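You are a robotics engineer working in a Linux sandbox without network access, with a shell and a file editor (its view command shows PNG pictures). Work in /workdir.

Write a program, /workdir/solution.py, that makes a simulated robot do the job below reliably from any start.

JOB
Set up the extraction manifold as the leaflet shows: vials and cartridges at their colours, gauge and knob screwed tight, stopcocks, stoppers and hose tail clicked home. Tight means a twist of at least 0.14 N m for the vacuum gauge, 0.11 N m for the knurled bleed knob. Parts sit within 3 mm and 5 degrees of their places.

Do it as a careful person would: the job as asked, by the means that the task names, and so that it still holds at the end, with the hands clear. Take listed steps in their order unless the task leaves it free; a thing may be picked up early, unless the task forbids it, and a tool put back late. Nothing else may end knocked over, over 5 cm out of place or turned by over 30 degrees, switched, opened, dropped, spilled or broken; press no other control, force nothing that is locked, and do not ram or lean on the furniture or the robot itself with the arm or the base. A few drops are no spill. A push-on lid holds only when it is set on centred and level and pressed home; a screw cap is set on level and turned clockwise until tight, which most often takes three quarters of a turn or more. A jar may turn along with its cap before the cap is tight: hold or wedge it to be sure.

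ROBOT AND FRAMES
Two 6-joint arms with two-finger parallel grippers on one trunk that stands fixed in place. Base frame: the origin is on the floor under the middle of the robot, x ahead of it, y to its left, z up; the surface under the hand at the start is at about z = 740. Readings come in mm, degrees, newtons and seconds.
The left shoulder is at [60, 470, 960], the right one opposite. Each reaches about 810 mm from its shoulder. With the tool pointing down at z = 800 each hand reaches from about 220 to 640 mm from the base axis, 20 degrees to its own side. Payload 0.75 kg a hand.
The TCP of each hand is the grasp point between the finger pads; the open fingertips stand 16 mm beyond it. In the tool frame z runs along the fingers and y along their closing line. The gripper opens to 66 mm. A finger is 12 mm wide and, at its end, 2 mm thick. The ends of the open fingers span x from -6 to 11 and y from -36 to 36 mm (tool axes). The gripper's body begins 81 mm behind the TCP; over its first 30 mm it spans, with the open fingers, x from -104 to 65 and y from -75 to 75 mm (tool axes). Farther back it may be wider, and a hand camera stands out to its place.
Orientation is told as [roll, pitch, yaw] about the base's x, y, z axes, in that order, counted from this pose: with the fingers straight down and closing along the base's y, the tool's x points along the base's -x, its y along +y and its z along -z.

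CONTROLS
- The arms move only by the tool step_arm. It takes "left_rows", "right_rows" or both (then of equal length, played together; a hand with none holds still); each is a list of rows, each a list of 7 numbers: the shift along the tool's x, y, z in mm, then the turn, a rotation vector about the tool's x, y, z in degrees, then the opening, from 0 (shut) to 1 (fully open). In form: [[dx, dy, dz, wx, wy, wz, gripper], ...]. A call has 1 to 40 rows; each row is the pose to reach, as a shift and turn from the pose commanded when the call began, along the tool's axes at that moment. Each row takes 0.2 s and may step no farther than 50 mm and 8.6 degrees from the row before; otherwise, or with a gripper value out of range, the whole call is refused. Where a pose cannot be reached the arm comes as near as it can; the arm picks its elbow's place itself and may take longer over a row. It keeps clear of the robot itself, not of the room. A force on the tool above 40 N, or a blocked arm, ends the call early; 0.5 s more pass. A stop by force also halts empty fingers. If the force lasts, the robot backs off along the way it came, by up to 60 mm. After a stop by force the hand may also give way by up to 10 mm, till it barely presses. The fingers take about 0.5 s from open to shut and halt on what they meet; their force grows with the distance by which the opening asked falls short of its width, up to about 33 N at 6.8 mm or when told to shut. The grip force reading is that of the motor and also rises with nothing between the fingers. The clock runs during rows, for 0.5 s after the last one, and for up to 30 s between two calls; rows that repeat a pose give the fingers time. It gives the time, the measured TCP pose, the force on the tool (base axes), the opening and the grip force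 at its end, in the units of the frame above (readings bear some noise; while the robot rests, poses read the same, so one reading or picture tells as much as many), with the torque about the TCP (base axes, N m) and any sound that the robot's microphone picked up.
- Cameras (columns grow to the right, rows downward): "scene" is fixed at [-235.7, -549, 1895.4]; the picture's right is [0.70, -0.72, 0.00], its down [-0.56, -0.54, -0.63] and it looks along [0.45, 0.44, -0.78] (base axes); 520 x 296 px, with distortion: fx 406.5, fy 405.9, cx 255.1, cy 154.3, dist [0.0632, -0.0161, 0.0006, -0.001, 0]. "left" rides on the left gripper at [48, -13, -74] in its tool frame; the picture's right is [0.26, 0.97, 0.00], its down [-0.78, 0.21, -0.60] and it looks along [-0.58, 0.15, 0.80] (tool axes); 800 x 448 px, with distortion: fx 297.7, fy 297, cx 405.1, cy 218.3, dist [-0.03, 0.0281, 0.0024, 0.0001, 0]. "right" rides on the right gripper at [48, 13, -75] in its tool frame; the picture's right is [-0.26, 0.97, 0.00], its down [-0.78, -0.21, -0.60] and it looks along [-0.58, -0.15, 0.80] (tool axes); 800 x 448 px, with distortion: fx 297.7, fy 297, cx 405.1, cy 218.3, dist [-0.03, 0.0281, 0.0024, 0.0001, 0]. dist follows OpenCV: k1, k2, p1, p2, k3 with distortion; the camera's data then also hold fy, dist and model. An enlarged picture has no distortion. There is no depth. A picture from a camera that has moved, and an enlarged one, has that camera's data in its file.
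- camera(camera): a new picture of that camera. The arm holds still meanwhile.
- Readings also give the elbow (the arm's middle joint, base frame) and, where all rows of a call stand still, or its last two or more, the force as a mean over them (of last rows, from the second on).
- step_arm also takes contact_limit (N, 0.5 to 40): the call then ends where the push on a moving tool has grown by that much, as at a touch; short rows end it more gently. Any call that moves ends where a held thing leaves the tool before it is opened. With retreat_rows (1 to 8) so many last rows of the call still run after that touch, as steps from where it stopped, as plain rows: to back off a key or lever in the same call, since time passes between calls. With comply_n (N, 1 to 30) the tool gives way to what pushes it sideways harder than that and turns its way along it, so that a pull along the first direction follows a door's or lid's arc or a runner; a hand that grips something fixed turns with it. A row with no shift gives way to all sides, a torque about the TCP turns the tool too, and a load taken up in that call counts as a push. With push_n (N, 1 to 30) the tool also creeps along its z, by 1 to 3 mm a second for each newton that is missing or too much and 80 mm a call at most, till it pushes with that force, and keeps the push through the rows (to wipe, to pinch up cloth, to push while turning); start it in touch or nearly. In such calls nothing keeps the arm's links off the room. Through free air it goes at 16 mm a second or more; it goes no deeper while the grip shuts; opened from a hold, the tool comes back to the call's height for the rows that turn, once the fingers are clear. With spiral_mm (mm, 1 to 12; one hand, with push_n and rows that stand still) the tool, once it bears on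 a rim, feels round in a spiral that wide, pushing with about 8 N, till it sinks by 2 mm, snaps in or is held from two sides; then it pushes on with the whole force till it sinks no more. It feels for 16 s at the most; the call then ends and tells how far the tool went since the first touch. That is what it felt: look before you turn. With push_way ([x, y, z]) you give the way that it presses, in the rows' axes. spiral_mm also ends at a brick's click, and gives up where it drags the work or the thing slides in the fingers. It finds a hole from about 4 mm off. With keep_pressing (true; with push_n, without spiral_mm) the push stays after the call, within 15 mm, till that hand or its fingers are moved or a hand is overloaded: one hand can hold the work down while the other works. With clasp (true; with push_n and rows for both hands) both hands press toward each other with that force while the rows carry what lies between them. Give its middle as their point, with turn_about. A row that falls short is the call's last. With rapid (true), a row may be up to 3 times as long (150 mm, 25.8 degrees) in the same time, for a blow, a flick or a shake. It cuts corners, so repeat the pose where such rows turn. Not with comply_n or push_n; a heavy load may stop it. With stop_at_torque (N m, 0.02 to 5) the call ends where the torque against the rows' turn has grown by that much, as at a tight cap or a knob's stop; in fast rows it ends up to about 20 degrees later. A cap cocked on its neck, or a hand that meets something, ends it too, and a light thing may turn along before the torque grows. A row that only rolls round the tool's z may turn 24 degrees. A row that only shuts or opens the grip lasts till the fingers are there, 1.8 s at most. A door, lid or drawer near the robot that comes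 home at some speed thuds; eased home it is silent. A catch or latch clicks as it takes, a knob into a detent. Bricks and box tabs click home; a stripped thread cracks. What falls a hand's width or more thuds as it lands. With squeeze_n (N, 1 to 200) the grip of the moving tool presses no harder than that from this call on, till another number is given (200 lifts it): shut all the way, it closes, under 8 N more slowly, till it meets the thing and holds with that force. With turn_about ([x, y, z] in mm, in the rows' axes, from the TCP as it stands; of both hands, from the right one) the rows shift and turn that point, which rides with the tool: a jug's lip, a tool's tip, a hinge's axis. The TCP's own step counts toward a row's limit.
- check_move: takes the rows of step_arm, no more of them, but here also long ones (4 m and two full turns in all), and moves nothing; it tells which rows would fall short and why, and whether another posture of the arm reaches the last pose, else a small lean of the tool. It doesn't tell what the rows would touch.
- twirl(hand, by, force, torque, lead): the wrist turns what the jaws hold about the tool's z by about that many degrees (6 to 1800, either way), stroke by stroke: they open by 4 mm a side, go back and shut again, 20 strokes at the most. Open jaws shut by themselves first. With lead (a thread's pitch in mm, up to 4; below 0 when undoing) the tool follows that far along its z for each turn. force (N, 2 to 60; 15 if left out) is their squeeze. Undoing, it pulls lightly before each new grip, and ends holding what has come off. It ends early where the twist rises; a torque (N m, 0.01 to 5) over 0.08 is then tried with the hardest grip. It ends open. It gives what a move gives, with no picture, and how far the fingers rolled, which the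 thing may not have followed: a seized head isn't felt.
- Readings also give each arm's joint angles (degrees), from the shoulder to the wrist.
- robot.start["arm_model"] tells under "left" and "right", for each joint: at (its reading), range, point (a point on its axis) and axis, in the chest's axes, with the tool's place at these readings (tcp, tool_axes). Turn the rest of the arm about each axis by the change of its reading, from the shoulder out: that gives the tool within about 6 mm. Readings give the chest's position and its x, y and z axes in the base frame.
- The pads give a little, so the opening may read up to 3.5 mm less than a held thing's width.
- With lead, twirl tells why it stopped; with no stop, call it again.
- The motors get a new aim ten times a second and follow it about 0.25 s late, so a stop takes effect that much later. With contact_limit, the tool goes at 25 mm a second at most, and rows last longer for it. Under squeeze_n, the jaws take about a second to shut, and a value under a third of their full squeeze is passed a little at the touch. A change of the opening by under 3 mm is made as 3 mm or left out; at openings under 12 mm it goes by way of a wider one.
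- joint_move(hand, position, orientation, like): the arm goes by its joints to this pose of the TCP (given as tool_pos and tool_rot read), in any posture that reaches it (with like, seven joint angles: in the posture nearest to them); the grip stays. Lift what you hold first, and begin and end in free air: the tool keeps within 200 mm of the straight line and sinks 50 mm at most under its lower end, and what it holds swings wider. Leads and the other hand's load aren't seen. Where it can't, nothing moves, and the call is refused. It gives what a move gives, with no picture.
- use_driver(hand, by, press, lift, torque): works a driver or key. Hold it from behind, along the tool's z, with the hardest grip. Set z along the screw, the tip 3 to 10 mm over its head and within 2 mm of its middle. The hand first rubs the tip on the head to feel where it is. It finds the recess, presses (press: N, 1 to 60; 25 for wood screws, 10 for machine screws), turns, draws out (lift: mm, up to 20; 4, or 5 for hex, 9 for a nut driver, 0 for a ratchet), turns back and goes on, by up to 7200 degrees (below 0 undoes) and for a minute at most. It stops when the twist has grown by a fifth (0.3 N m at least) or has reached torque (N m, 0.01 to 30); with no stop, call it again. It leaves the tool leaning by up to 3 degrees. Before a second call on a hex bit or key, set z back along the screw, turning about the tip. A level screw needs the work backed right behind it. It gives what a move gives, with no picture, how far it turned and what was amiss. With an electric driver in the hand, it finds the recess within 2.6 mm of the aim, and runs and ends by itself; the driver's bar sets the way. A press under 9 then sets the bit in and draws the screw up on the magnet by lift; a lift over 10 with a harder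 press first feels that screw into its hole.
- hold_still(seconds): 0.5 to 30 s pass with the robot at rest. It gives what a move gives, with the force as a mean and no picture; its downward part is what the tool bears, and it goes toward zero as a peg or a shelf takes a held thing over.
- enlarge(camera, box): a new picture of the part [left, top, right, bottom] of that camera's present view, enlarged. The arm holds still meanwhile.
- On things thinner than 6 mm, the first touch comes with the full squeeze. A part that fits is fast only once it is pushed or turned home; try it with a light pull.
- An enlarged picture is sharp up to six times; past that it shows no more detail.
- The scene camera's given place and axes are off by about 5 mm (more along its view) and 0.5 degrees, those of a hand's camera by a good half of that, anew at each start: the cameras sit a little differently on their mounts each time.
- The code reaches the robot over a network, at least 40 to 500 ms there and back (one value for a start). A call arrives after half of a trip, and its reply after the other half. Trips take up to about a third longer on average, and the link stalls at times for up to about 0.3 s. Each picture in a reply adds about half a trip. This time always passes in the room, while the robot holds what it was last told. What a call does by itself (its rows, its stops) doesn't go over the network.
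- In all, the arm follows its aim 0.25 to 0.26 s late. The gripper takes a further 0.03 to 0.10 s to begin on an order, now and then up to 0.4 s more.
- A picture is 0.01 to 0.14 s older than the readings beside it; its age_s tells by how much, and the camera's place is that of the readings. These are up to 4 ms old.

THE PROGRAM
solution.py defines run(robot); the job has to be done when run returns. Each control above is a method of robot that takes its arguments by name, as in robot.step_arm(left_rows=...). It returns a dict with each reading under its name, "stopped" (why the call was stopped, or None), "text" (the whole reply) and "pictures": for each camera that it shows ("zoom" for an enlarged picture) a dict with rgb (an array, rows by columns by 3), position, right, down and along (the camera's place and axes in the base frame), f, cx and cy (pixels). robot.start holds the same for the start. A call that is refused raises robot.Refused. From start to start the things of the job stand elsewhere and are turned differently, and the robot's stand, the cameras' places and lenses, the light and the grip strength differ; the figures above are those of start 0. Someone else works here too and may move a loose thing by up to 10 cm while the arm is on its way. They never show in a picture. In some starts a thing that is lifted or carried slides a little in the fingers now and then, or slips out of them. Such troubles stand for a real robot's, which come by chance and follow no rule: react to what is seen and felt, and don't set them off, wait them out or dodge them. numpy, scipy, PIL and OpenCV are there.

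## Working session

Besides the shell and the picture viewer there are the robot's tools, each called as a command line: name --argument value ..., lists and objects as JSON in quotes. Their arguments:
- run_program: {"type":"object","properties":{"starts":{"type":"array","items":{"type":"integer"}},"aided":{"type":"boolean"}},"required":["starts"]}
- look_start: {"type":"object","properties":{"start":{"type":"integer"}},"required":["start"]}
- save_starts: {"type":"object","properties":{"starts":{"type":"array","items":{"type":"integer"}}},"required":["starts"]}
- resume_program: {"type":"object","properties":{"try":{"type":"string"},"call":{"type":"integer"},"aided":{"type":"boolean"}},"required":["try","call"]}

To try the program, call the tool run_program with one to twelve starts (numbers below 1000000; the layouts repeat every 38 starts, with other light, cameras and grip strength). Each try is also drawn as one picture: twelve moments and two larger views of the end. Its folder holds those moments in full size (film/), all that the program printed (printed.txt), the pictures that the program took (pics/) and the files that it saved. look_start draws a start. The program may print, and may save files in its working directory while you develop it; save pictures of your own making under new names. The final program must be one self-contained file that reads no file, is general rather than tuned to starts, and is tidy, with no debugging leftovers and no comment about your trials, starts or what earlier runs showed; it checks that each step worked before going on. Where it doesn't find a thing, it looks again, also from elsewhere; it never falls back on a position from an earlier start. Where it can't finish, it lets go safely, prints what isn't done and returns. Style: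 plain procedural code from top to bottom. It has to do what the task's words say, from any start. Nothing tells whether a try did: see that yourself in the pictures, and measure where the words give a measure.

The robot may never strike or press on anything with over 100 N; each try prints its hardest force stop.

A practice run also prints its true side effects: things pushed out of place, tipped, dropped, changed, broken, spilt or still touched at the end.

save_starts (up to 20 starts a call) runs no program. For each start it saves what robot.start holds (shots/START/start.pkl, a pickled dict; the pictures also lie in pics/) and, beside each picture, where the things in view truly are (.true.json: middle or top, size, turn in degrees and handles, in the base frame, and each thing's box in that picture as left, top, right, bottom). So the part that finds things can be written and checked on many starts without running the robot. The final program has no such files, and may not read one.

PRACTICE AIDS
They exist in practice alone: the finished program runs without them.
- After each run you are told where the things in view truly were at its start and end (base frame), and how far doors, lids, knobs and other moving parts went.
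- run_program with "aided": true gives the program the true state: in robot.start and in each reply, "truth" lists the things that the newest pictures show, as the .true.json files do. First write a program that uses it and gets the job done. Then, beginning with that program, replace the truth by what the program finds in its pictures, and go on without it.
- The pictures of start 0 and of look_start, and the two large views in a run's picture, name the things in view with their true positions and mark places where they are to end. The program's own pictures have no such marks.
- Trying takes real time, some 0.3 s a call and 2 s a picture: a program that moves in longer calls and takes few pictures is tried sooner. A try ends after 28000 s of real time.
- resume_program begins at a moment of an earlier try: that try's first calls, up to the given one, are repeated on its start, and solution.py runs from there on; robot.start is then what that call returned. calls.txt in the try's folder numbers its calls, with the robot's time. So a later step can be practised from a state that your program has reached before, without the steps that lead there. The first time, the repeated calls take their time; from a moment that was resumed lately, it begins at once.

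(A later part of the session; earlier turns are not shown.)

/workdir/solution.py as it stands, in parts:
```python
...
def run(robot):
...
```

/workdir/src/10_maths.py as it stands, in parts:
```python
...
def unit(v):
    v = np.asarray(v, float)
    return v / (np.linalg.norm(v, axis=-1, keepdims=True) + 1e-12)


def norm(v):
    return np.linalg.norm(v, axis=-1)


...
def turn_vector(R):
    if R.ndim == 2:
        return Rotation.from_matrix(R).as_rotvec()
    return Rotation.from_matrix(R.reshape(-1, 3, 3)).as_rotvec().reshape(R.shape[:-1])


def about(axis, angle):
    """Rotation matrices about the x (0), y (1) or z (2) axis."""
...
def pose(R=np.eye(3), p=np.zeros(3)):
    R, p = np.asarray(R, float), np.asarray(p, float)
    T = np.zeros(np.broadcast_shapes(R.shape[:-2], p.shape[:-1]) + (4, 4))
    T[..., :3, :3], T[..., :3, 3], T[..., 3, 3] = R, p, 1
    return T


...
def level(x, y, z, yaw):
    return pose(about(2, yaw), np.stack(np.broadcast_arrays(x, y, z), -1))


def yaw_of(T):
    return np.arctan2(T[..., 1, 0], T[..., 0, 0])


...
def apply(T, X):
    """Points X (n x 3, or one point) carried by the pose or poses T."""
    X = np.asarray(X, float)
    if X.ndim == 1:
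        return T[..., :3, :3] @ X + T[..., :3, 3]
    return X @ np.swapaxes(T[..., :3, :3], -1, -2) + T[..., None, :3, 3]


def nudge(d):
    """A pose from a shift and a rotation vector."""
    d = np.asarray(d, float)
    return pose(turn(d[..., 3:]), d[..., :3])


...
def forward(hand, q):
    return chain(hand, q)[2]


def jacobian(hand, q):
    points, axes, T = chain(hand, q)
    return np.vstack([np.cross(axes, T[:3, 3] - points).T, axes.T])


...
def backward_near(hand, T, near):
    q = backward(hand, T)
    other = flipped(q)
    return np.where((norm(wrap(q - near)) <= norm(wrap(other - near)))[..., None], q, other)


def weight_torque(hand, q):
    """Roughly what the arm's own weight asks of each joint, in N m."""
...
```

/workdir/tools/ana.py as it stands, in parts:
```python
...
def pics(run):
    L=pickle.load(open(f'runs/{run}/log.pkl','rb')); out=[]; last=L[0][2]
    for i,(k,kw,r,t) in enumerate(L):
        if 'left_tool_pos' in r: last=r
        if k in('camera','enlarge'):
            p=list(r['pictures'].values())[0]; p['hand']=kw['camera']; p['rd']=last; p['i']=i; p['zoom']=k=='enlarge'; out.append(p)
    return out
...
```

View /workdir/v/m.png

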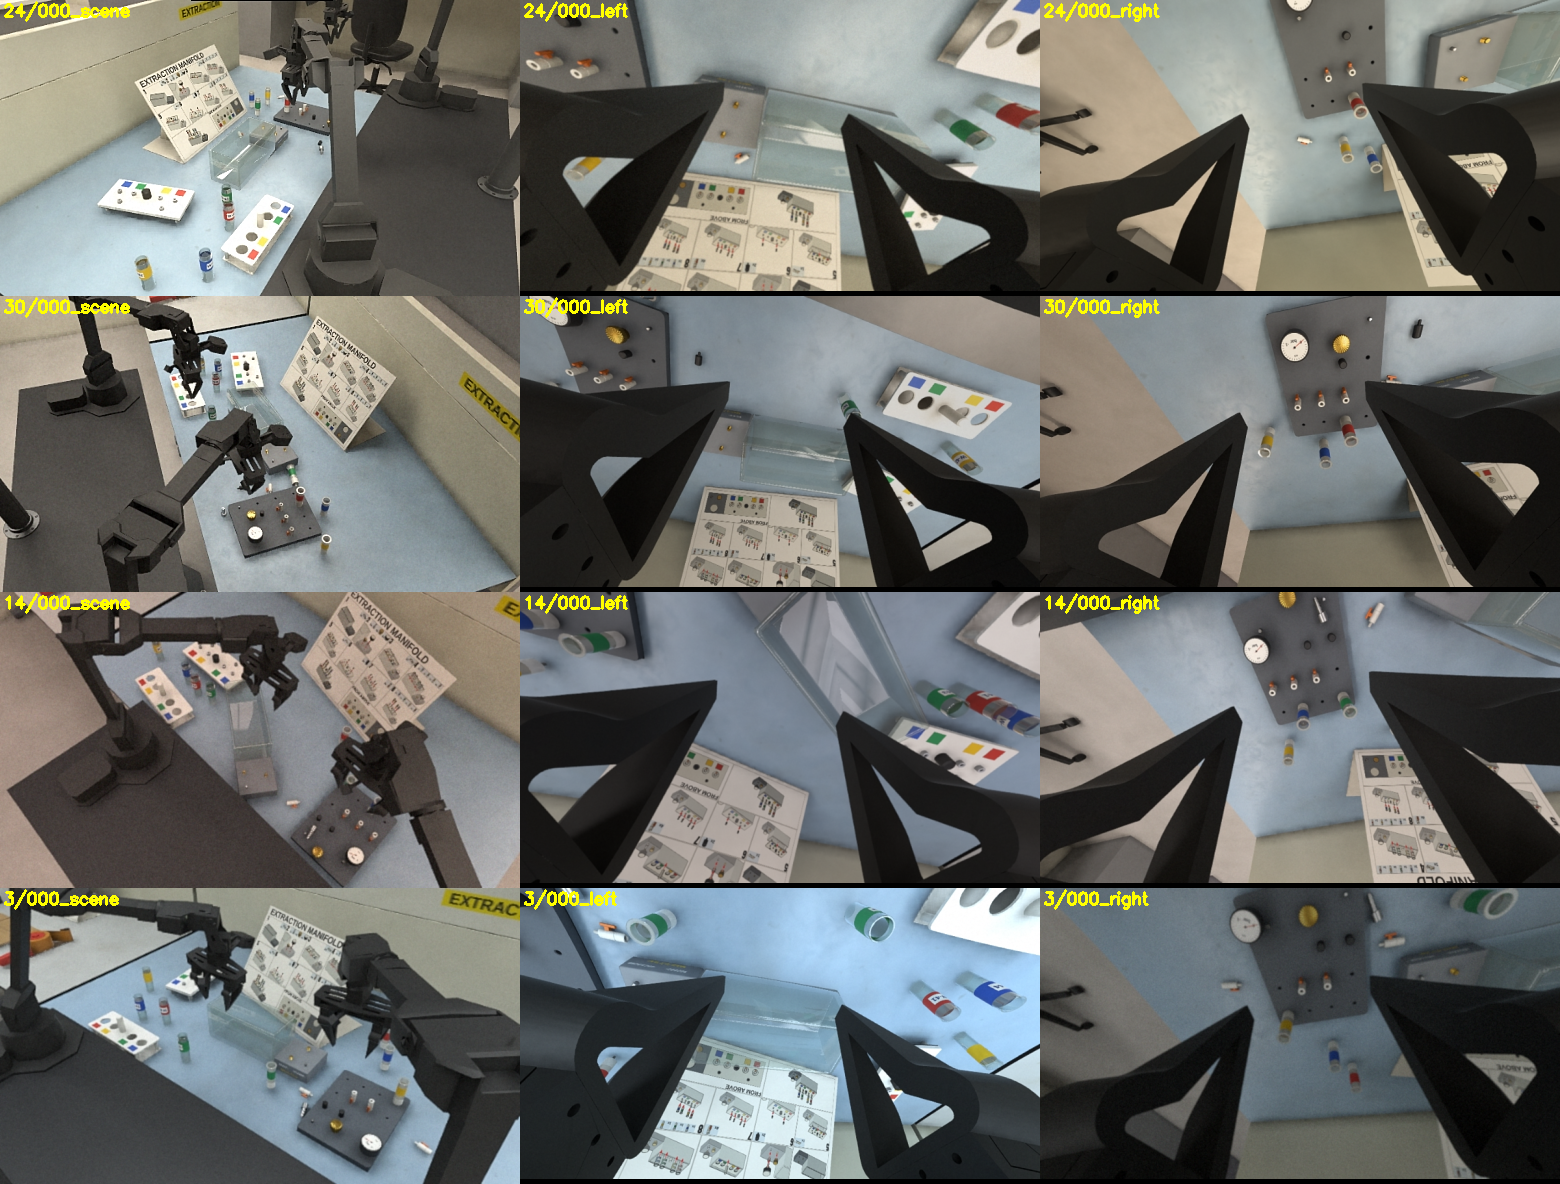

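```bash
cd /workdir && cat > src/00_head.py <<'E'
"""Sets up the extraction manifold: fittings, carrier, vials, cover, stoppers, stopcocks, cartridges."""
from types import SimpleNamespace as Record

import cv2
import numpy as np
from scipy.spatial.transform import Rotation

S = Record()  # all that is known of the robot and the bench; run() fills it


class Trouble(Exception):
    """A step did not work out."""


E
cat > src/20_shapes.py <<'E'


# ------------------------------------------------------------------ the shapes of things

TABLE = 740.
COLOUR_PLACES = {"red": -84., "yellow": -40., "green": 40., "blue": 84.}
CIRCLE = 1.002 * np.stack([np.cos(np.arange(36) * 10 * DEG), np.sin(np.arange(36) * 10 * DEG)], 1)


def piece(stuff, *layers):
    """A convex piece of one material, spanned by outlines (n x 2) at heights."""
    points = np.vstack([np.c_[outline, np.full(len(outline), z)] for outline, z in layers])
    return Record(stuff=stuff, points=points, low=points[:, 2].min(), high=points[:, 2].max(), middle=points.mean(0))


def drum(stuff, *profile, at=(0, 0)):
    """A round piece from pairs of radius and height."""
    return piece(stuff, *[(CIRCLE * radius + at, z) for radius, z in profile])


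def oblong(length, width, at=(0, 0), corner=0.):
    signs = np.array([[1, 1], [-1, 1], [-1, -1], [1, -1]])
    if corner == 0:
        return signs * [length / 2, width / 2] + at
    arc = CIRCLE[0:10:3] * corner + [length / 2 - corner, width / 2 - corner]
    return np.vstack([arc * s for s in signs]) + at


def finger(side, width):
    """One finger of a gripper that is so far open, in the tool's frame."""
    def layer(x0, x1, thick, z):
        return oblong(x1 - x0, thick, ((x0 + x1) / 2, side * (width + thick) / 2)), z
    knuckle = [layer(-22, 21 + 13 * np.cos(a), 20 + 4 * a + 3, -55 - 13 * np.sin(a)) for a in np.arange(-3, 3) * .5]
    return [piece("black", layer(-2.5, 7.2, 1.5, 16.5), layer(-17.5, 20, 19.5, -38)),
            piece("black", layer(-17.5, 20, 19.5, -38), *knuckle, layer(-28, 26, 30, -72))]
E
cat > src/30_views.py <<'E'


# ------------------------------------------------------------------ pictures

TABLE_TINT = np.array([140., 165., 190.])
# For each material, as seen where the table has the tint above: the ranges of
# log brightness, log (red / green) and log (blue / green), and how fast the likeness falls outside them.
MATERIALS = {
    "table": ((4.75, 5.45, .15), (-.19, -.11, .025), (.09, .17, .025)),
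    "tray": ((4.3, 4.9, .12), (-.07, .01, .025), (.07, .16, .03)),
    "block": ((4.6, 5.25, .12), (-.04, .04, .025), (.03, .11, .025)),
    "white": ((5.15, 6., .2), (-.03, .07, .025), (-.05, .05, .025)),
    "pale": ((4.6, 6., .2), (-.03, .07, .025), (-.05, .05, .025)),
    "steel": ((3.6, 6., .3), (-.05, .06, .025), (-.05, .07, .025)),
    "black": ((2., 4.1, .15), (-.1, .08, .06), (-.05, .2, .06)),
    "hole": ((2., 5., .2), (-.1, .1, .06), (-.1, .15, .06)),
    "glass": ((4.5, 5.4, .2), (-.16, -.05, .025), (.02, .1, .025)),
    "red": ((4., 5.4, .2), (.55, 1.6, .15), (-.15, .25, .07)),
    "orange": ((4., 5.4, .2), (.35, .9, .1), (-.8, -.22, .07)),
    "yellow": ((4.3, 5.5, .2), (.05, .3, .07), (-1.8, -.6, .18)),
    "brass": ((3.6, 5.6, .2), (.03, .35, .07), (-1.3, -.35, .12)),
    "green": ((3.8, 5.2, .2), (-1.4, -.45, .12), (-.7, -.2, .1)),
    "blue": ((3.8, 5.2, .2), (-.8, -.2, .1), (.45, 1.2, .1)),
}
MATERIAL_INDEX = {name: k for k, name in enumerate(MATERIALS)}
MATERIAL_RANGES = np.array(list(MATERIALS.values()), np.float32)


def tones(hand, rgb):
    """Brightness and hue of pixels, freed of the camera's own cast."""
    rgb = np.asarray(rgb, np.float32)
    r, g, b = np.moveaxis(rgb * S.gain[hand].astype(np.float32) + 12, -1, 0)
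    tinted = np.clip((250 - rgb.max(-1)) / 10, 0, 1)
    tinted = np.maximum(tinted, rgb.min(-1) < 205)
    return np.stack([np.log((r + g + b) / 3), tinted * np.log(r / g), tinted * np.log(b / g)], -1)


def likeness(tone, stuff):
    """From 0 to 1: how well tones suit a material (a name, or numbers that broadcast with the pixels)."""
    ranges = MATERIAL_RANGES[MATERIAL_INDEX[stuff] if isinstance(stuff, str) else stuff]
    beyond = np.maximum(np.maximum(ranges[..., 0] - tone, tone - ranges[..., 1]), 0) / ranges[..., 2]
    return 1 / (1 + .25 * dot(beyond, beyond)) ** 2


def make_view(hand, picture, q, width):
    """A picture without distortion, with the arm's state and a mask of the fingers."""
    rgb, f = np.ascontiguousarray(picture["rgb"]), float(picture["f"])
    centre = np.array([picture["cx"], picture["cy"]], float)
    if np.any(picture.get("dist", 0)):
        lens, plain = (np.array([[f, 0, centre[0]], [0, fy, centre[1]], [0, 0, 1]]) for fy in (picture.get("fy", f), f))
        rgb = cv2.undistort(rgb, lens, np.array(picture["dist"], float), None, plain)
    view = Record(hand=hand, rgb=rgb, f=f, centre=centre, q=np.array(q), width=width)
    view.hidden = finger_mask(view, (-1, 1), 3)
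    return view


def pixels(view, X):
    """Where points, given in the camera's frame, lie in the picture."""
    return X[..., :2] / np.maximum(X[..., 2:], 1.) * view.f + view.centre


def sample(image, uv):
    uv = np.asarray(uv, np.float32)
    flat = uv.reshape(-1, uv.shape[-2], 2)
    values = cv2.remap(image, flat[..., 0], flat[..., 1], cv2.INTER_LINEAR, borderMode=cv2.BORDER_REPLICATE)
    return values.reshape(uv.shape[:-1] + image.shape[2:])


def look_up(image, uv, outside):
    u, v = np.moveaxis(np.rint(uv).astype(int), -1, 0)
    inside = (u >= 2) & (u < image.shape[1] - 2) & (v >= 2) & (v < image.shape[0] - 2)
    return np.where(inside, image[v * inside, u * inside], outside)


def paint(view, T, shape):
    """Draws a shape whose pose in the camera's frame is T: which piece each pixel shows, and their outlines."""
    eye = inv(T)[:3, 3]
    order = sorted(shape, key=lambda p: (-max(p.low - eye[2], eye[2] - p.high, 0), -norm(p.middle - eye)))
    labels, outlines = np.zeros(view.rgb.shape[:2], np.uint8), []
    for p in order:
        X = apply(T, p.points)
        ahead = X[:, 2] > 4
        if ahead.sum() < 3:
            continue
        uv = pixels(view, X[ahead])
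        hull = cv2.convexHull(uv.astype(np.float32), returnPoints=False)[:, 0]
        outlines.append((p.stuff, p.points[ahead][hull], uv[hull]))
        cv2.fillConvexPoly(labels, np.rint(uv[hull].clip(-2e4, 2e4) * 16).astype(np.int32), len(outlines), shift=4)
    return labels, outlines


def finger_mask(view, sides, margin):
    shape = [p for side in sides for p in finger(side, view.width)]
    mask = (paint(view, inv(mount(view.hand)), shape)[0] > 0).astype(np.uint8)
    return cv2.dilate(mask, np.ones((2 * margin + 1,) * 2, np.uint8)) | (view.rgb.max(-1) == 0)


def outline_marks(view, T, shape, spacing):
    """Points along the edges that the shape should show, with their outward normals and both sides' materials."""
    labels, outlines = paint(view, T, shape)
    found = []
    for k, (stuff, X, uv) in enumerate(outlines):
        X, uv = np.vstack([X, X[:1]]), np.vstack([uv, uv[:1]])
        steps = np.diff(uv, axis=0)
        way = np.r_[0, np.cumsum(norm(steps))]
        count = int(np.clip(way[-1] / spacing, 10, 600))
        at = (np.arange(count) + .5) * way[-1] / count
        side = np.minimum(np.searchsorted(way, at) - 1, len(steps) - 1)
        share = ((at - way[side]) / (norm(steps)[side] + 1e-9))[:, None]
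        found.append(np.c_[X[side] * (1 - share) + X[side + 1] * share, unit(steps[side] @ [[0, -1], [1, 0]]),
                           np.full(count, k + 1)])
    found = np.vstack(found) if found else np.zeros((0, 6))
    X, normal, label = found[:, :3], found[:, 3:5], found[:, 5].astype(int)
    uv = pixels(view, apply(T, X))
    inner, outer = look_up(labels, uv - 1.5 * normal, 255), look_up(labels, uv + 1.5 * normal, 255)
    stuffs = np.full(256, -1)
    stuffs[1:len(outlines) + 1] = [MATERIAL_INDEX[o[0]] for o in outlines]
    keep = (inner == label) & (outer < label) & (stuffs[inner] != stuffs[outer]) & (look_up(view.hidden, uv, 1) == 0)
    return X[keep], uv[keep], normal[keep], stuffs[inner[keep]], stuffs[outer[keep]]


def suits(tone, inner, outer):
    """From -1 to 1: how much more tones look like the inner material than like what lies around it."""
    around = np.maximum(likeness(tone, "table"), likeness(tone, "tray") * (inner != MATERIAL_INDEX["tray"]))
    return likeness(tone, inner) - np.where(outer < 0, around, likeness(tone, outer))


def find_edges(view, T, shape, reach):
    """Seeks each expected edge within reach (pixels) along its normal."""
    X, uv, normal, inner, outer = outline_marks(view, T, shape, max(5., min(reach, 10)))
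    edges = Record(X=X, normal=normal, target=uv, weight=np.zeros(len(X)), offset=np.zeros(len(X)))
    if len(X) == 0:
        return edges
    step = max(.5, reach / 12)
    pad, half = int(round(2.5 / step)) + 1, max(1, int(round(1 / step)))
    s = np.arange(-int(reach / step) - pad, int(reach / step) + pad + 1) * step
    track = uv[:, None] + normal[:, None] * s[:, None]
    along = (normal @ [[0, 1], [-1, 0]])[:, None] * 1.2
    rgb = sum(sample(view.rgb, track + k * along).astype(np.float32) for k in (-1, 0, 1)) / 3
    fit = suits(tones(view.hand, rgb), inner[:, None], outer[:, None])
    shut = look_up(view.hidden, track, 1) > 0
    root = np.sqrt(rgb * S.gain[view.hand] + 8)
    n = len(s)
    slope = norm(root[:, pad + half:n - pad + half] - root[:, pad - half:n - pad - half])
    change = np.clip(fit[:, :-2 * pad] - fit[:, 2 * pad:], 0, 1.2) * (fit[:, :-2 * pad] > -.3)
    change = change * ~(shut[:, :-2 * pad] | shut[:, 2 * pad:])
    s = s[pad:-pad]
    best = (change * slope / (slope + 1.5) / (1 + .5 * (s / reach) ** 2)).argmax(1)
    rows = np.arange(len(X))
    near = abs(s - s[best][:, None]) <= max(1.6, step)
    peak = (slope * near).max(1)
    mass = np.maximum(slope - .6 * peak[:, None], 0) * near + 1e-9 * near
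    edges.offset = (mass * s).sum(1) / mass.sum(1)
    edges.target = uv + normal * edges.offset[:, None]
    edges.weight = np.clip(change[rows, best] * 2 - .2, 0, 1) * np.clip(peak * 2 - .5, 0, 1)
    return edges


def edge_equations(view, T, edges):
    """How far the edges lie off, and how that changes with a small shift and turn of the thing in its own axes."""
    X = apply(T, edges.X)
    miss = dot(edges.target - pixels(view, X), edges.normal)
    pull = np.c_[edges.normal, -dot(edges.normal, X[:, :2]) / X[:, 2]] * (view.f / X[:, 2:]) @ T[:3, :3]
    return miss, np.c_[pull, np.cross(edges.X, pull)]


def fit_shape(views, cameras, shape, T, slack, reaches=(12, 6, 3, 2)):
    """Moves the pose T till the shape's edges meet those in the views.

    slack (6 x 6) is the covariance of T. Gives the pose, the share of the edges
    that agree with it in each view, and how firmly they hold it (6 x 6)."""
    first, prior = T, np.linalg.inv(slack)
    for reach in reaches:
        found = [find_edges(v, inv(C) @ T, shape, reach) for v, C in zip(views, cameras)]
        for scale in (.6 * reach, .3 * reach, .18 * reach, .18 * reach):
            firmness, pull, shares, counts = np.zeros((6, 6)), np.zeros(6), [], []
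            for v, C, edges in zip(views, cameras, found):
                miss, J = edge_equations(v, inv(C) @ T, edges)
                w = edges.weight / (1 + (miss / scale) ** 2) ** 1.5 / max(.6, .4 * reach) ** 2
                firmness += J.T @ (J * w[:, None])
                pull += J.T @ (w * miss)
                shares.append((edges.weight * (abs(miss) < 1 + v.f / 900)).sum() / (len(miss) + 3))
                counts.append(len(miss))
            T = T @ nudge(np.linalg.solve(firmness + prior, pull - prior @ gap(first, T)))
    return Record(T=T, shares=np.array(shares), counts=np.array(counts), firmness=firmness,
                  share=np.dot(shares, counts) / (sum(counts) + 5))


def spread(T, place, angle):
    """The covariance, in T's own axes, of errors that are given along the base's axes (mm and degrees)."""
    R = np.kron(np.eye(2), T[:3, :3])
    return R.T @ np.diag(np.r_[np.broadcast_to(place, 3), np.broadcast_to(angle, 3) * DEG] ** 2) @ R
E
cat > src/40_calib.py <<'E'


# ------------------------------------------------------------------ where the hands and cameras truly are

# For each arm: six joint offsets, three joints' give under weight, and the camera's shift and turn on its mount.
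ARM_SLACK = np.r_[np.full(6, 3 * DEG), np.full(3, .25 * DEG), 4, 4, 6, np.full(3, .5 * DEG)]
GIVING_JOINTS = np.eye(6)[[1, 2, 4]]


def joint_errors(hand, q, errors=None):
    errors = S.errors[hand] if errors is None else errors
    return errors[:6] + errors[6:9] @ GIVING_JOINTS * weight_torque(hand, q)


def true_tool(hand, q, errors=None):
    return forward(hand, q + joint_errors(hand, q, errors))


def mount(hand, errors=None):
    """The camera's pose in the tool's frame."""
    return S.given_mount[hand] @ nudge((S.errors[hand] if errors is None else errors)[9:])


def camera_of(view):
    return true_tool(view.hand, view.q) @ mount(view.hand)


def tool_reading(reply, hand):
    R = Rotation.from_euler("xyz", reply[hand + "_tool_rot"], degrees=True).as_matrix() @ TOOL_DOWN
    return pose(R, reply[hand + "_tool_pos"])


def joint_signs(hand):
    return np.array([-SIDE[hand], 1, 1, -SIDE[hand], 1, -SIDE[hand]]) * DEG


def joint_reading(reply, hand):
    """The joint angles that give the tool's pose as it is read."""
    q = np.array(reply[hand + "_joint angles"], float)[[0, 1, 3, 4, 5, 6]] * joint_signs(hand)
    read = tool_reading(reply, hand)
    weights = np.r_[np.ones(3), np.full(3, 1 / DEG)]
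    T = forward(hand, q)
    miss = np.r_[read[:3, 3] - T[:3, 3], turn_vector(read[:3, :3] @ T[:3, :3].T)] * weights
    J = jacobian(hand, q) * weights[:, None]
    return q + np.linalg.solve(J.T @ J + np.eye(6) / DEG ** 2, J.T @ miss)


def picture_pose(picture):
    u, _, v = np.linalg.svd(np.array([picture["right"], picture["down"], picture["along"]], float).T)
    return pose(u @ v, picture["position"])


def note_sighting(view, plate, seen, firmness):
    """Keeps a plate's pose as a camera saw it (plate None: the hand's own fingers), to calibrate with."""
    if plate is None:
        blur = spread(np.eye(4), .1, .3)
    else:
        lever = np.eye(6)
        lever[:3, 3:] = np.cross(np.eye(3), inv(seen)[:3, 3]).T * -1
        blur = lever @ spread(np.eye(4), .25, .07) @ lever.T
    values, axes = np.linalg.eigh(np.linalg.inv(np.linalg.inv(firmness + 1e-6 * np.eye(6)) + blur))
    S.sightings.append(Record(hand=view.hand, q=view.q, plate=plate, seen=seen, stay=plate and plate.stay,
                              weights=(axes * np.sqrt(values.clip(0))).T))


def calibrate(rounds=3):
    """Finds the arms' errors and the plates' poses that best explain all sightings."""
    stays = list({id(s.stay): s.stay for s in S.sightings if s.plate}.values())
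    slot = {id(stay): k for k, stay in enumerate(stays)}
    size = len(ARM_SLACK)
    count = 2 * size + 6 * len(stays)
    for _ in range(rounds):
        normal, pull = np.zeros((count, count)), np.zeros(count)
        for k, hand in enumerate(HANDS):
            own = slice(k * size, (k + 1) * size)
            normal[own, own] += np.diag(ARM_SLACK ** -2)
            pull[own] -= S.errors[hand] / ARM_SLACK ** 2
            group = [s for s in S.sightings if s.hand == hand]
            if not group:
                continue
            q, seen = np.array([s.q for s in group]), np.array([s.seen for s in group])
            loose = np.array([s.plate is not None for s in group])[:, None, None]
            places = np.array([s.stay.T if s.plate else np.eye(4) for s in group])

            def misses(errors):
                return gap(places, np.where(loose, true_tool(hand, q, errors), np.eye(4)) @ mount(hand, errors) @ seen)
            miss = misses(S.errors[hand])
            slopes = np.stack([(misses(S.errors[hand] + d) - miss) / d.sum() for d in np.diag(ARM_SLACK * 1e-3)], -1)
            for s, m, slope in zip(group, miss, slopes):
                J = np.zeros((6, count))
                J[:, own] = slope
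                if s.plate:
                    J[:, 2 * size + 6 * slot[id(s.stay)]:][:, :6] = -np.eye(6)
                J, m = s.weights @ J, s.weights @ m
                s.misfit = norm(m)
                w = 1 / (1 + (s.misfit / 5) ** 2) if _ or S.calibrated else 1 / (1 + s.misfit / 5)
                normal += w * J.T @ J
                pull -= w * J.T @ m
        for k, stay in enumerate(stays):
            own, prior = slice(2 * size + 6 * k, 2 * size + 6 * k + 6), np.linalg.inv(stay.slack)
            normal[own, own] += prior
            pull[own] -= prior @ gap(level(*stay.T[:2, 3], stay.height, yaw_of(stay.T)), stay.T)
        S.doubt = np.linalg.inv(normal)
        step = S.doubt @ pull
        for k, hand in enumerate(HANDS):
            S.errors[hand] = S.errors[hand] + step[k * size:(k + 1) * size]
        for k, stay in enumerate(stays):
            stay.T = stay.T @ nudge(step[2 * size + 6 * k:][:6])
E
cat > tools/lib.py <<'E'
"""dev: load the src parts as one namespace"""
import glob, sys, pickle, time, json, os
os.environ.setdefault('OMP_NUM_THREADS','1'); os.environ.setdefault('OPENBLAS_NUM_THREADS','1')
import numpy as np, cv2
np.set_printoptions(precision=2,suppress=True,linewidth=190)
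cv2.setNumThreads(1)
for _f in sorted(glob.glob('/workdir/src/[0-9]*.py')): exec(compile(open(_f).read(),_f,'exec'),globals())
def overlay(view,T,shape,im=None,k=1,marks=True,reach=3):
    im=cv2.resize(view.rgb[...,::-1],None,fx=k,fy=k,interpolation=cv2.INTER_CUBIC) if im is None else im
    e=find_edges(view,T,shape,reach); uv=pixels(view,apply(T,e.X))
    for p,t,w in zip(uv,e.target,e.weight):
        good=w>.4 and norm(p-t)<1+view.f/900
        cv2.circle(im,tuple(np.rint(((p+.5)*k-.5)*16).astype(int)),12,(0,255,0) if good else (255,0,255),-1,cv2.LINE_AA,4)
    return im
def crop(view,T,shape,im,k=1,m=15):
    uv=pixels(view,apply(T,np.vstack([p.points for p in shape])))*k
    a=np.maximum(uv.min(0)-m,0).astype(int); b=(uv.max(0)+m).astype(int)
    return im[a[1]:max(b[1],a[1]+1),a[0]:max(b[0],a[0]+1)]
def sheet(ims,cols,w,h,out='/workdir/v/m.png',labels=None):
    rows=(len(ims)+cols-1)//cols; o=np.zeros((rows*h,cols*w,3),np.uint8)
    for k,i in enumerate(ims):
        if i.size==0: continue
        s=min(w/i.shape[1],h/i.shape[0]); i=cv2.resize(i,(max(1,int(i.shape[1]*s)),max(1,int(i.shape[0]*s))),interpolation=cv2.INTER_AREA if s<1 else cv2.INTER_CUBIC)
        r,c=divmod(k,cols); o[r*h:r*h+i.shape[0],c*w:c*w+i.shape[1]]=i
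        if labels: cv2.putText(o,str(labels[k]),(c*w+3,r*h+14),0,0.45,(0,255,255),1,cv2.LINE_AA)
    cv2.imwrite(out,o)
E
cat > /tmp/t1.py <<'E'
import sys; sys.path.insert(0,'tools')
from lib import *
import ana
L=pickle.load(open('runs/008_start7/log.pkl','rb')); st=L[0][2]
S.errors={h:np.zeros(15) for h in HANDS}; S.gain={h:np.ones(3) for h in HANDS}
S.given_mount={h:inv(tool_reading(st,h))@picture_pose(st['pictures'][h]) for h in HANDS}
P=[p for p in ana.pics('008_start7') if p.get('name')=='fingers']
ims=[]
for h in HANDS:
    V=[make_view(h,p,joint_reading(p['rd'],h),p['rd'][h+'_width']) for p in P if p['hand']==h]
    for v in V: v.hidden[:]=0
    for k in (1,3,5):
        v=V[k]; sh=[finger(s,v.width)[0] for s in (-1,1)]
        r=fit_shape([v],[mount(h)],sh,np.eye(4),spread(np.eye(4),5,.3),(60,30,12,6,3,2)); print(h,v.width,gap(np.eye(4),r.T)*[1,1,1,57,57,57],r.share)
        if k==3: T=r.T
    S.errors[h][9:]=gap(S.given_mount[h],inv(T)@S.given_mount[h])
    for k in (0,4,6):
        v=V[k]; im=np.clip((v.rgb[...,::-1]/255.)**.6*255*1.2,0,255).astype(np.uint8)
        for s in (-1,1):
            for st_,X,uv in paint(v,inv(mount(h)),finger(s,v.width))[1]: cv2.polylines(im,[uv.astype(np.int32)],True,(0,255,0))
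        ims.append(im)
sheet(ims,3,600,336)
E
rm -f v/m.png; python3 /tmp/t1.py
```

```text
left 65.9 [ 4.95 -0.62 -5.05 -0.21  0.04  0.34] 0.7628930355568616
left 44.0 [ 4.84 -0.74 -4.74 -0.63 -0.05  0.28] 0.7673263943934565
left 26.0 [ 4.79 -0.8  -4.44 -1.06 -0.29  0.25] 0.7736669020930406
right 65.9 [-0.02  0.84  0.49  0.08 -0.07  0.02] 0.6831347354047452
right 44.0 [ 1.68  3.73 -6.94  0.26 -0.42 -0.08] 0.3875831055427328
right 26.0 [ 0.16  1.17  0.27  0.8  -0.69  0.27] 0.6852338929721492
```

View /workdir/v/m.png

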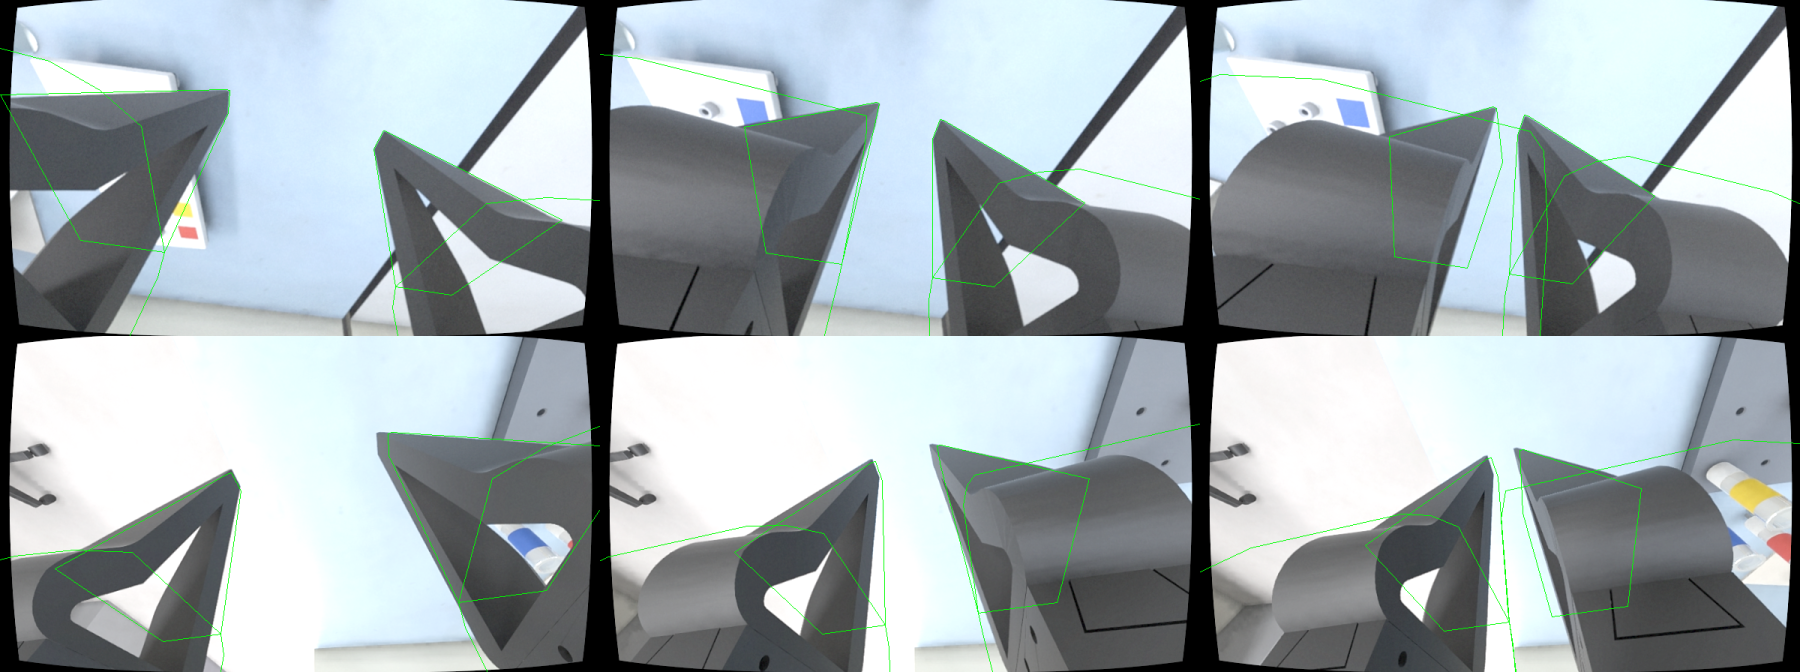

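```bash
cd /workdir && cat > /tmp/t2.py <<'E'
import sys; sys.path.insert(0,'tools')
from lib import *
import ana
from scipy.optimize import least_squares
S.errors={h:np.zeros(15) for h in HANDS}; S.gain={h:np.ones(3) for h in HANDS}
def fing(side,width,x):
    def layer(x0,x1,y0,y1,z): return oblong(x1-x0,y1-y0,((x0+x1)/2,side*(width/2+(y0+y1)/2))),z
    tip=piece('black',layer(x[0],7.2,x[1],x[2],16.5),layer(x[3],x[4],x[5],x[6],-38))
    kn=piece('black',*[layer(-10,x[7]+x[9]*np.cos(a),x[10]+x[11]*np.sin(a),x[12]+x[13]*np.sin(a),x[8]-x[9]*np.sin(a)) for a in np.arange(-3,4)*.45])
    return [tip,kn]
x0=np.array([-2.5,0,1.5,-17.5,20,0,19.5, 20,-54,12,4,1,25,4.])
D=[];M=[]
for run in ('008_start7','008_start0'):
    L=pickle.load(open(f'runs/{run}/log.pkl','rb')); st=L[0][2]
    S.given_mount={h:inv(tool_reading(st,h))@picture_pose(st['pictures'][h]) for h in HANDS}
    P=[p for p in ana.pics(run) if p.get('name')=='fingers']
    for h in HANDS:
        V=[make_view(h,p,joint_reading(p['rd'],h),p['rd'][h+'_width']) for p in P if p['hand']==h]
        for v in V: v.hidden=cv2.dilate((v.rgb.max(2)==0).astype(np.uint8),np.ones((9,9)))
        v=V[1]; r=fit_shape([v],[mount(h)],[finger(s,v.width)[0] for s in (-1,1)],np.eye(4),spread(np.eye(4),5,.3),(60,30,12,6,3,2))
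        print(run,h,gap(np.eye(4),r.T)[:3],r.share)
        M.append(inv(mount(h))@r.T); D+=[(len(M)-1,v) for v in V[:8]]
x=np.r_[x0,np.zeros(6*len(M))]
for reach in (14,8,4,2.5):
    E=[]
    for m,v in D:
        e=find_edges(v,M[m]@nudge(x[14+6*m:][:6]),fing(-1,v.width,x)+fing(1,v.width,x),reach)
        k=(e.weight>.6)&(e.X[:,2]>-60)&~((e.X[:,2]<-38.5)&(e.X[:,0]<15)); E.append((e.target[k][::2],(np.sign(e.X[k,1])>0)[::2]*2+(e.X[k,2]<-38.01)[::2]))
    def f(x):
        o=[]
        for (m,v),(tg,ix) in zip(D,E):
            T=M[m]@nudge(x[14+6*m:][:6]); H=[cv2.convexHull(pixels(v,apply(T,p.points)).astype(np.float32)) for p in fing(-1,v.width,x)+fing(1,v.width,x)]
            o+=[cv2.pointPolygonTest(H[i],(float(t[0]),float(t[1])),True)*(.3 if i%2 else 1) for t,i in zip(tg,ix)]
        return np.r_[o,(x[14:].reshape(-1,6)/[9,9,9,.002,.002,.002]).ravel(),(x[:14]-x0)/5]
    def J(x):
        f0=f(x); st=np.r_[np.full(14,.02),np.tile([.02]*3+[2e-4]*3,len(M))]
        return np.array([(f(x+d)-f0)/d.sum() for d in np.diag(st)]).T
    r=least_squares(f,x,J,loss='cauchy',f_scale=reach/5,max_nfev=8,x_scale='jac'); x=r.x; print(reach,x[:14],np.median(abs(r.fun)),len(r.fun))
print(x[14:].reshape(-1,6)*[1,1,1,57,57,57])
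E
python3 /tmp/t2.py
```

```text
008_start7 left [ 4.95 -0.62 -5.05] 0.7628930355568616
008_start7 right [-0.02  0.84  0.49] 0.6831347354047452
008_start0 left [-2.55  1.87  6.12] 0.6563307442734009
008_start0 right [ 1.4  -0.68  2.16] 0.8312226623116402
14 [ -2.72  -0.05   1.8  -18.54  19.57   4.04  22.48  20.12 -54.43  12.05   5.73   0.03  24.67  19.82] 0.394271829441734 1478
8 [ -2.76  -0.1    1.72 -21.75  18.04   5.24  25.75  21.69 -56.89  11.62  13.12  -7.37  22.79  34.85] 0.23366321492723194 1932
4 [ -2.73  -0.1    1.72 -21.33  18.04   5.01  25.75  21.6  -57.15  11.56  14.61  -5.8   22.    33.06] 0.18094131851131823 2559
2.5 [ -2.73  -0.1    1.72 -21.29  18.04   4.99  25.75  21.58 -57.19  11.54  14.38  -4.76  22.64  32.29] 0.17205059485371046 2587
[[ 0.    0.01 -0.17  0.02 -0.09  0.  ]
 [-0.   -0.11 -0.13 -0.19 -0.21 -0.06]
 [-0.22  0.32  0.39  0.08  0.18  0.09]
 [ 0.01 -0.1  -0.25 -0.23  0.05 -0.03]]
```

```bash
cd /workdir && python3 - <<'E'
s=open('src/20_shapes.py').read()
i=s.index('def finger(')
s=s[:i]+'''def finger(side, width):
    """One finger of a gripper that is so far open, in the tool's frame: its blade and its knuckle."""
    def layer(x0, x1, y0, y1, z):
        return oblong(x1 - x0, y1 - y0, ((x0 + x1) / 2, side * (width + y0 + y1) / 2)), z
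    waist = layer(-21.3, 18, 5, 25.7, -38)
    knuckle = [layer(-26, 21.6 + 12 * np.cos(a), 6, 31, -57 - 12 * np.sin(a)) for a in np.arange(-3, 3) * .5]
    return [piece("black", layer(-2.7, 7.2, -.1, 1.7, 16.5), waist), piece("black", layer(-21.3, 10, 5, 25.7, -38), *knuckle)]
'''
open('src/20_shapes.py','w').write(s)
E
sed -i 's/if k==3: T=r.T/if k==1: T=r.T/' /tmp/t1.py; rm -f v/m.png; python3 /tmp/t1.py >/dev/null; python3 -c "
import cv2; im=cv2.imread('v/m.png'); cv2.imwrite('v/m.png',cv2.resize(im,None,fx=.7,fy=.7,interpolation=cv2.INTER_AREA))"
```

```text
(no output)
```

View /workdir/v/m.png

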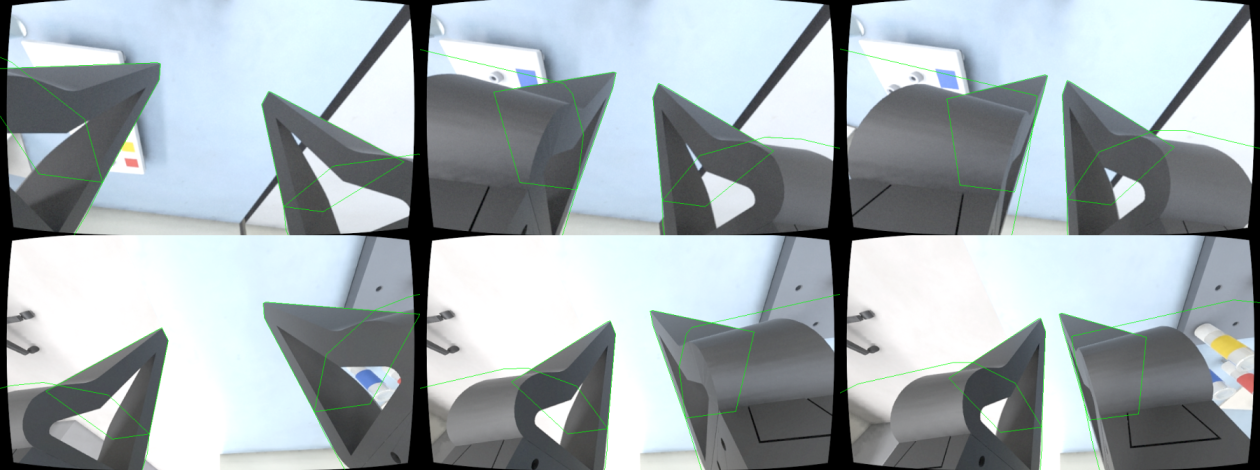

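```bash
cd /workdir && cat >> src/20_shapes.py <<'E'


def plate(stuff, length, width, low, high, bevel, corner=0., at=(0, 0)):
    inner, outer = oblong(length - 2 * bevel, width - 2 * bevel, at, corner), oblong(length, width, at, corner)
    return piece(stuff, (inner, low), (outer, low + bevel), (outer, high - bevel), (inner, high))


def colour_squares(length, width, y, z):
    return [piece(colour, (oblong(length, width, (x, y)), z)) for colour, x in COLOUR_PLACES.items()]
E
cat > src/50_find.py <<'E'


# ------------------------------------------------------------------ finding things

BENCH = np.array([[150., -560.], [850., 950.]])


def material_map(view, stuff):
    """For each pixel, how much it looks like a material, from 1 to 255; 0 where the fingers are."""
    if stuff not in view.maps:
        tone = tones(view.hand, cv2.blur(view.rgb, (3, 3)))
        for name in {stuff} | S.sought - set(view.maps):
            fit = suits(tone, np.array(MATERIAL_INDEX[name]), -1) if name != "table" else likeness(tone, name)
            view.maps[name] = (1 + 254 * fit.clip(0, 1)).astype(np.uint8) * (view.hidden == 0)
    return view.maps[stuff]


def layer_map(views, cameras, stuff, z, corner, cell, size):
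    """A map of the level plane at height z: how much each spot looks like the material, over the views that see it."""
    total, seen = np.zeros(size[::-1], np.float32), np.zeros(size[::-1], np.float32)
    for view, camera in zip(views, cameras):
        plane = (inv(camera) @ [[cell, 0, corner[0]], [0, cell, corner[1]], [0, 0, z], [0, 0, 1]])[:3]
        lens = np.array([[view.f, 0, view.centre[0]], [0, view.f, view.centre[1]], [0, 0, 1]])
        layer = cv2.warpPerspective(material_map(view, stuff), lens @ plane, size,
                                    flags=cv2.INTER_NEAREST | cv2.WARP_INVERSE_MAP)
        depth = plane[2, 0] * np.arange(size[0], dtype="f") + (plane[2, 1] * np.arange(size[1], dtype="f") + plane[2, 2])[:, None]
        weight = (layer > 0) * (depth > 40) * (depth < 800)
        total += weight * layer
        seen += weight
    return total / (255 * (seen + S.shyness)), seen


def vote(views, cameras, probes, region, cell, yaws, count, apart):
    """The best places (x, y, yaw, score) for a pattern of probes: groups of material, weight, height and points."""
    margin = int(max(abs(np.array(p[3])).max() for p in probes) * 1.42 / cell) + 2
    inner = np.ceil((region[1] - region[0]) / cell).astype(int)
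    size = tuple(int(n) for n in inner + 2 * margin)
    layers = [layer_map(views, cameras, stuff, z, region[0] - margin * cell, cell, size)[0] * np.float32(weight / len(points))
              for stuff, weight, z, points in probes]
    best, best_yaw = np.full(inner[::-1], -9., np.float32), np.zeros(inner[::-1], np.float32)
    for yaw in yaws:
        score = np.zeros_like(best)
        for layer, probe in zip(layers, probes):
            for i, j in np.rint(np.array(probe[3]) @ about(2, yaw)[:2, :2].T / cell).astype(int) + margin:
                score += layer[j:j + inner[1], i:i + inner[0]]
        best_yaw[score > best] = yaw
        np.maximum(best, score, out=best)
    places = []
    for _ in range(count):
        j, i = np.unravel_index(best.argmax(), best.shape)
        places.append((*(region[0] + cell * np.array([i, j])), float(best_yaw[j, i]), float(best[j, i])))
        cv2.circle(best, (int(i), int(j)), int(apart / cell), -9., -1)
    return places
E
sed -i 's/q=np.array(q), width=width)/q=np.array(q), width=width, maps={})/' src/30_views.py
cat >> tools/lib.py <<'E'
def load_run(run,names=None):
    import ana
    L=pickle.load(open(f'/workdir/runs/{run}/log.pkl','rb')); st=L[0][2]
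    S.errors={h:np.zeros(15) for h in HANDS}; S.gain={h:np.ones(3) for h in HANDS}; S.sightings=[]; S.calibrated=False; S.sought=set(); S.shyness=.01
    S.given_mount={h:inv(tool_reading(st,h))@picture_pose(st['pictures'][h]) for h in HANDS}
    V=[]
    for p in ana.pics(run):
        h=p['hand']
        if h=='scene': continue
        v=make_view(h,p,backward_near(h,picture_pose(p)@inv(S.given_mount[h]),joint_reading(p['rd'],h)),p['rd'][h+'_width']); v.name=p.get('name'); v.zoom=p['zoom']; v.truth=p.get('truth'); V.append(v)
    return st,V
def tune(fn,x0,V,Ts,free_pose=True,reaches=(5,3,2),sig=3.,names=None):
    """shape dimensions from views; Ts: poses in the cameras' frames"""
    x=np.array(x0,float); x0=x.copy(); Ts=list(Ts); n=len(x)
    for reach in reaches:
        sh=fn(x); N=np.eye(n)/sig**2; g=(x0-x)/sig**2; res=[]; var=[fn(x+.05*d) for d in np.eye(n)]
        for k,v in enumerate(V):
            if free_pose: Ts[k]=fit_shape([v],[np.eye(4)],sh,Ts[k],spread(Ts[k],5,2),(reach,)).T
            T=Ts[k]; e=find_edges(v,T,sh,reach)
            if len(e.X)<5: continue
            miss,Jp=edge_equations(v,T,e); uv=pixels(v,apply(T,e.X))
            def dist(p):
                H=cv2.convexHull(pixels(v,apply(T,p.points)).astype(np.float32)); return np.array([cv2.pointPolygonTest(H,(float(a),float(b)),True) for a,b in uv])
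            D=np.array([dist(p) for p in sh]); own=abs(D).argmin(0); J=np.zeros((len(uv),n))
            for j in range(n):
                for i,p in enumerate(var[j]):
                    if (own==i).any() and not np.array_equal(p.points,sh[i].points): J[own==i,j]=((dist(p)-D[i])/.05)[own==i]
            w=e.weight/(1+(miss/(reach/3))**2); A=np.c_[J,Jp]; H=A.T@(A*w[:,None]); b=A.T@(w*miss)
            if free_pose:
                K=H[:n,n:]@np.linalg.inv(H[n:,n:]+np.linalg.inv(spread(T,5,2))); N+=H[:n,:n]-K@H[n:,:n]; g+=b[:n]-K@b[n:]
            else: N+=H[:n,:n]; g+=b[:n]
            res+=list(abs(miss[e.weight>.5]))
        x=x+np.linalg.solve(N,g)
    print('tuned',x,'+-',np.sqrt(np.diag(np.linalg.inv(N)))*.5,'res',np.round(np.median(res),2),len(res))
    return x,Ts
E
cat > /tmp/t3.py <<'E'
import sys; sys.path.insert(0,'tools')
from lib import *
def grid_(l,w,n,m,at=(0,0)): return np.stack(np.meshgrid(np.linspace(-l/2,l/2,n),np.linspace(-w/2,w/2,m)),-1).reshape(-1,2)+at
def ring_(l,w,n,m,at=(0,0)):
    g=grid_(l,w,n,m); return g[(abs(g[:,0])>l/2-1)|(abs(g[:,1])>w/2-1)]+at
def cover(x): return [plate('white',240,110,x[0],36,x[1])]+colour_squares(x[2],x[3],x[4],36+x[5])+[drum('black',(x[6],36.1),(x[6],64-x[7]+x[8]),(x[6]-x[7],64+x[8]))]+[drum('hole',(x[9],x[10]),at=a) for a in [(k,0) for k in COLOUR_PLACES.values()]+[(-x[11],x[12]),(x[11],x[12])]]
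cx=[26,1.5,26,24,-36,.1,11,1.5,0,3,45,62,36]
def carrier(x): return [plate('white',220,90,x[0],42,.3,x[1])]+colour_squares(x[2],x[3],x[4],42+x[5])+[drum('hole',(x[6],42+x[7]),at=(k,0)) for k in COLOUR_PLACES.values()]+[drum('pale',(x[8],42.2),(x[8],96+x[9]))]
kx=[38,5,26,18,-31,.1,15,.05,8.5,0]
PR={'manifold cover':[('white',1,776,ring_(225,95,6,3)),('white',-1,776,ring_(270,140,6,3))]+[(c,.4,776,[(x,-36)]) for c,x in COLOUR_PLACES.items()],
 'vial carrier':[('white',1,782,ring_(208,78,6,3)),('white',-1,782,ring_(245,115,6,3))]+[(c,.4,782,[(x,-31)]) for c,x in COLOUR_PLACES.items()]}
def table_gain(V):
    x=[]
    for v in V:
        C=camera_of(v); g=np.c_[grid_(300,700,30,60,(450,250*SIDE[v.hand])),np.full(1800,TABLE)]; uv=pixels(v,apply(inv(C),g)); ok=look_up(v.hidden,uv,1)==0
        if ok.any(): x.append(sample(v.rgb,uv[ok]))
    x=np.vstack(x).astype(float)+1; x=x[x.sum(1)>np.percentile(x.sum(1),35)]; b=x[:,2]/x[:,0]; x=x[b>np.percentile(b,45)]
    return TABLE_TINT/np.median(x,0)
if __name__=='__main__':
  out={'manifold cover':[],'vial carrier':[]}; ims=[]
  for s in (0,3,5,7,9,11):
    st,V=load_run(f'007_start{s}'); S.gain['left']=table_gain(V); print(s,S.gain['left']); t=time.time(); sh=[]
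    for v in V:
        if v.name not in PR: continue
        C=camera_of(v); tr=[o for o in st['truth'] if o['name']==v.name][0]; c=np.array(tr['centre'][:2])
        x,y,yaw,sc=vote([v],[C],PR[v.name],np.array([c-150,c+150]),4,np.arange(60)*6*DEG,1,50)[0]
        T=level(x,y,TABLE,yaw); shape=cover(cx) if v.name[0]=='m' else carrier(kx)
        r=fit_shape([v],[C],shape,T,spread(T,[10,10,25],4),(24,16,10,5,3,2)); sh.append(r.share); v.maps={}
        if r.share>.5: out[v.name].append((v,inv(C)@r.T,S.gain['left']))
        if len(sh)%17==3: ims.append(crop(v,inv(C)@r.T,shape,overlay(v,inv(C)@r.T,shape)))
    print(np.array(sh),time.time()-t)
  sheet(ims,4,400,260)
  pickle.dump(out,open('/tmp/plates.pkl','wb'))
E
rm -f v/m.png; python3 /tmp/t3.py
```

```text
0 [0.86 0.93 0.99]
[0.95 0.96 0.96 0.97 0.89 0.91 0.97 0.97 0.94 0.9  0.95 0.97 0.97 0.97 0.95 0.95 0.96 0.67 0.81 0.81 0.77 0.81 0.8  0.85 0.7  0.84 0.81 0.83 0.77 0.84 0.34 0.76 0.78
 0.79] 26.056715726852417
3 [0.92 0.86 0.84]
[0.96 0.96 0.97 0.95 0.91 0.89 0.93 0.92 0.92 0.92 0.94 0.92 0.86 0.87 0.96 0.91 0.82 0.7  0.66 0.87 0.84 0.83 0.85 0.82 0.67 0.81 0.8  0.82 0.59 0.77 0.79 0.61 0.78
 0.77] 24.987331867218018
5 [1.01 1.08 1.18]
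[0.97 0.95 0.89 0.95 0.95 0.9  0.87 0.91 0.9  0.88 0.93 0.91 0.88 0.89 0.91 0.95 0.95 0.76 0.84 0.79 0.81 0.84 0.8  0.82 0.81 0.81 0.82 0.85 0.78 0.72 0.81 0.74 0.78
 0.83] 24.979246377944946
7 [0.99 1.01 0.99]
[0.96 0.95 0.95 0.96 0.94 0.91 0.96 0.94 0.9  0.97 0.94 0.95 0.97 0.96 0.94 0.94 0.94 0.75 0.81 0.85 0.81 0.84 0.85 0.8  0.75 0.82 0.8  0.81 0.84 0.79 0.65 0.7  0.76
 0.81] 24.994341611862183
9 [0.99 1.05 1.08]
[0.96 0.97 0.96 0.91 0.97 0.96 0.96 0.94 0.95 0.97 0.97 0.97 0.96 0.97 0.96 0.97 0.98 0.75 0.79 0.75 0.79 0.86 0.8  0.79 0.84 0.81 0.85 0.87 0.71 0.78 0.83 0.71 0.79
 0.78] 25.773064136505127
11 [0.81 0.86 0.93]
[0.97 0.94 0.96 0.97 0.97 0.96 0.93 0.89 0.96 0.95 0.97 0.97 0.97 0.94 0.97 0.96 0.93 0.8  0.75 0.76 0.87 0.82 0.8  0.82 0.8  0.8  0.78 0.79 0.78 0.77 0.75 0.77 0.8
 0.76] 25.344468355178833
```

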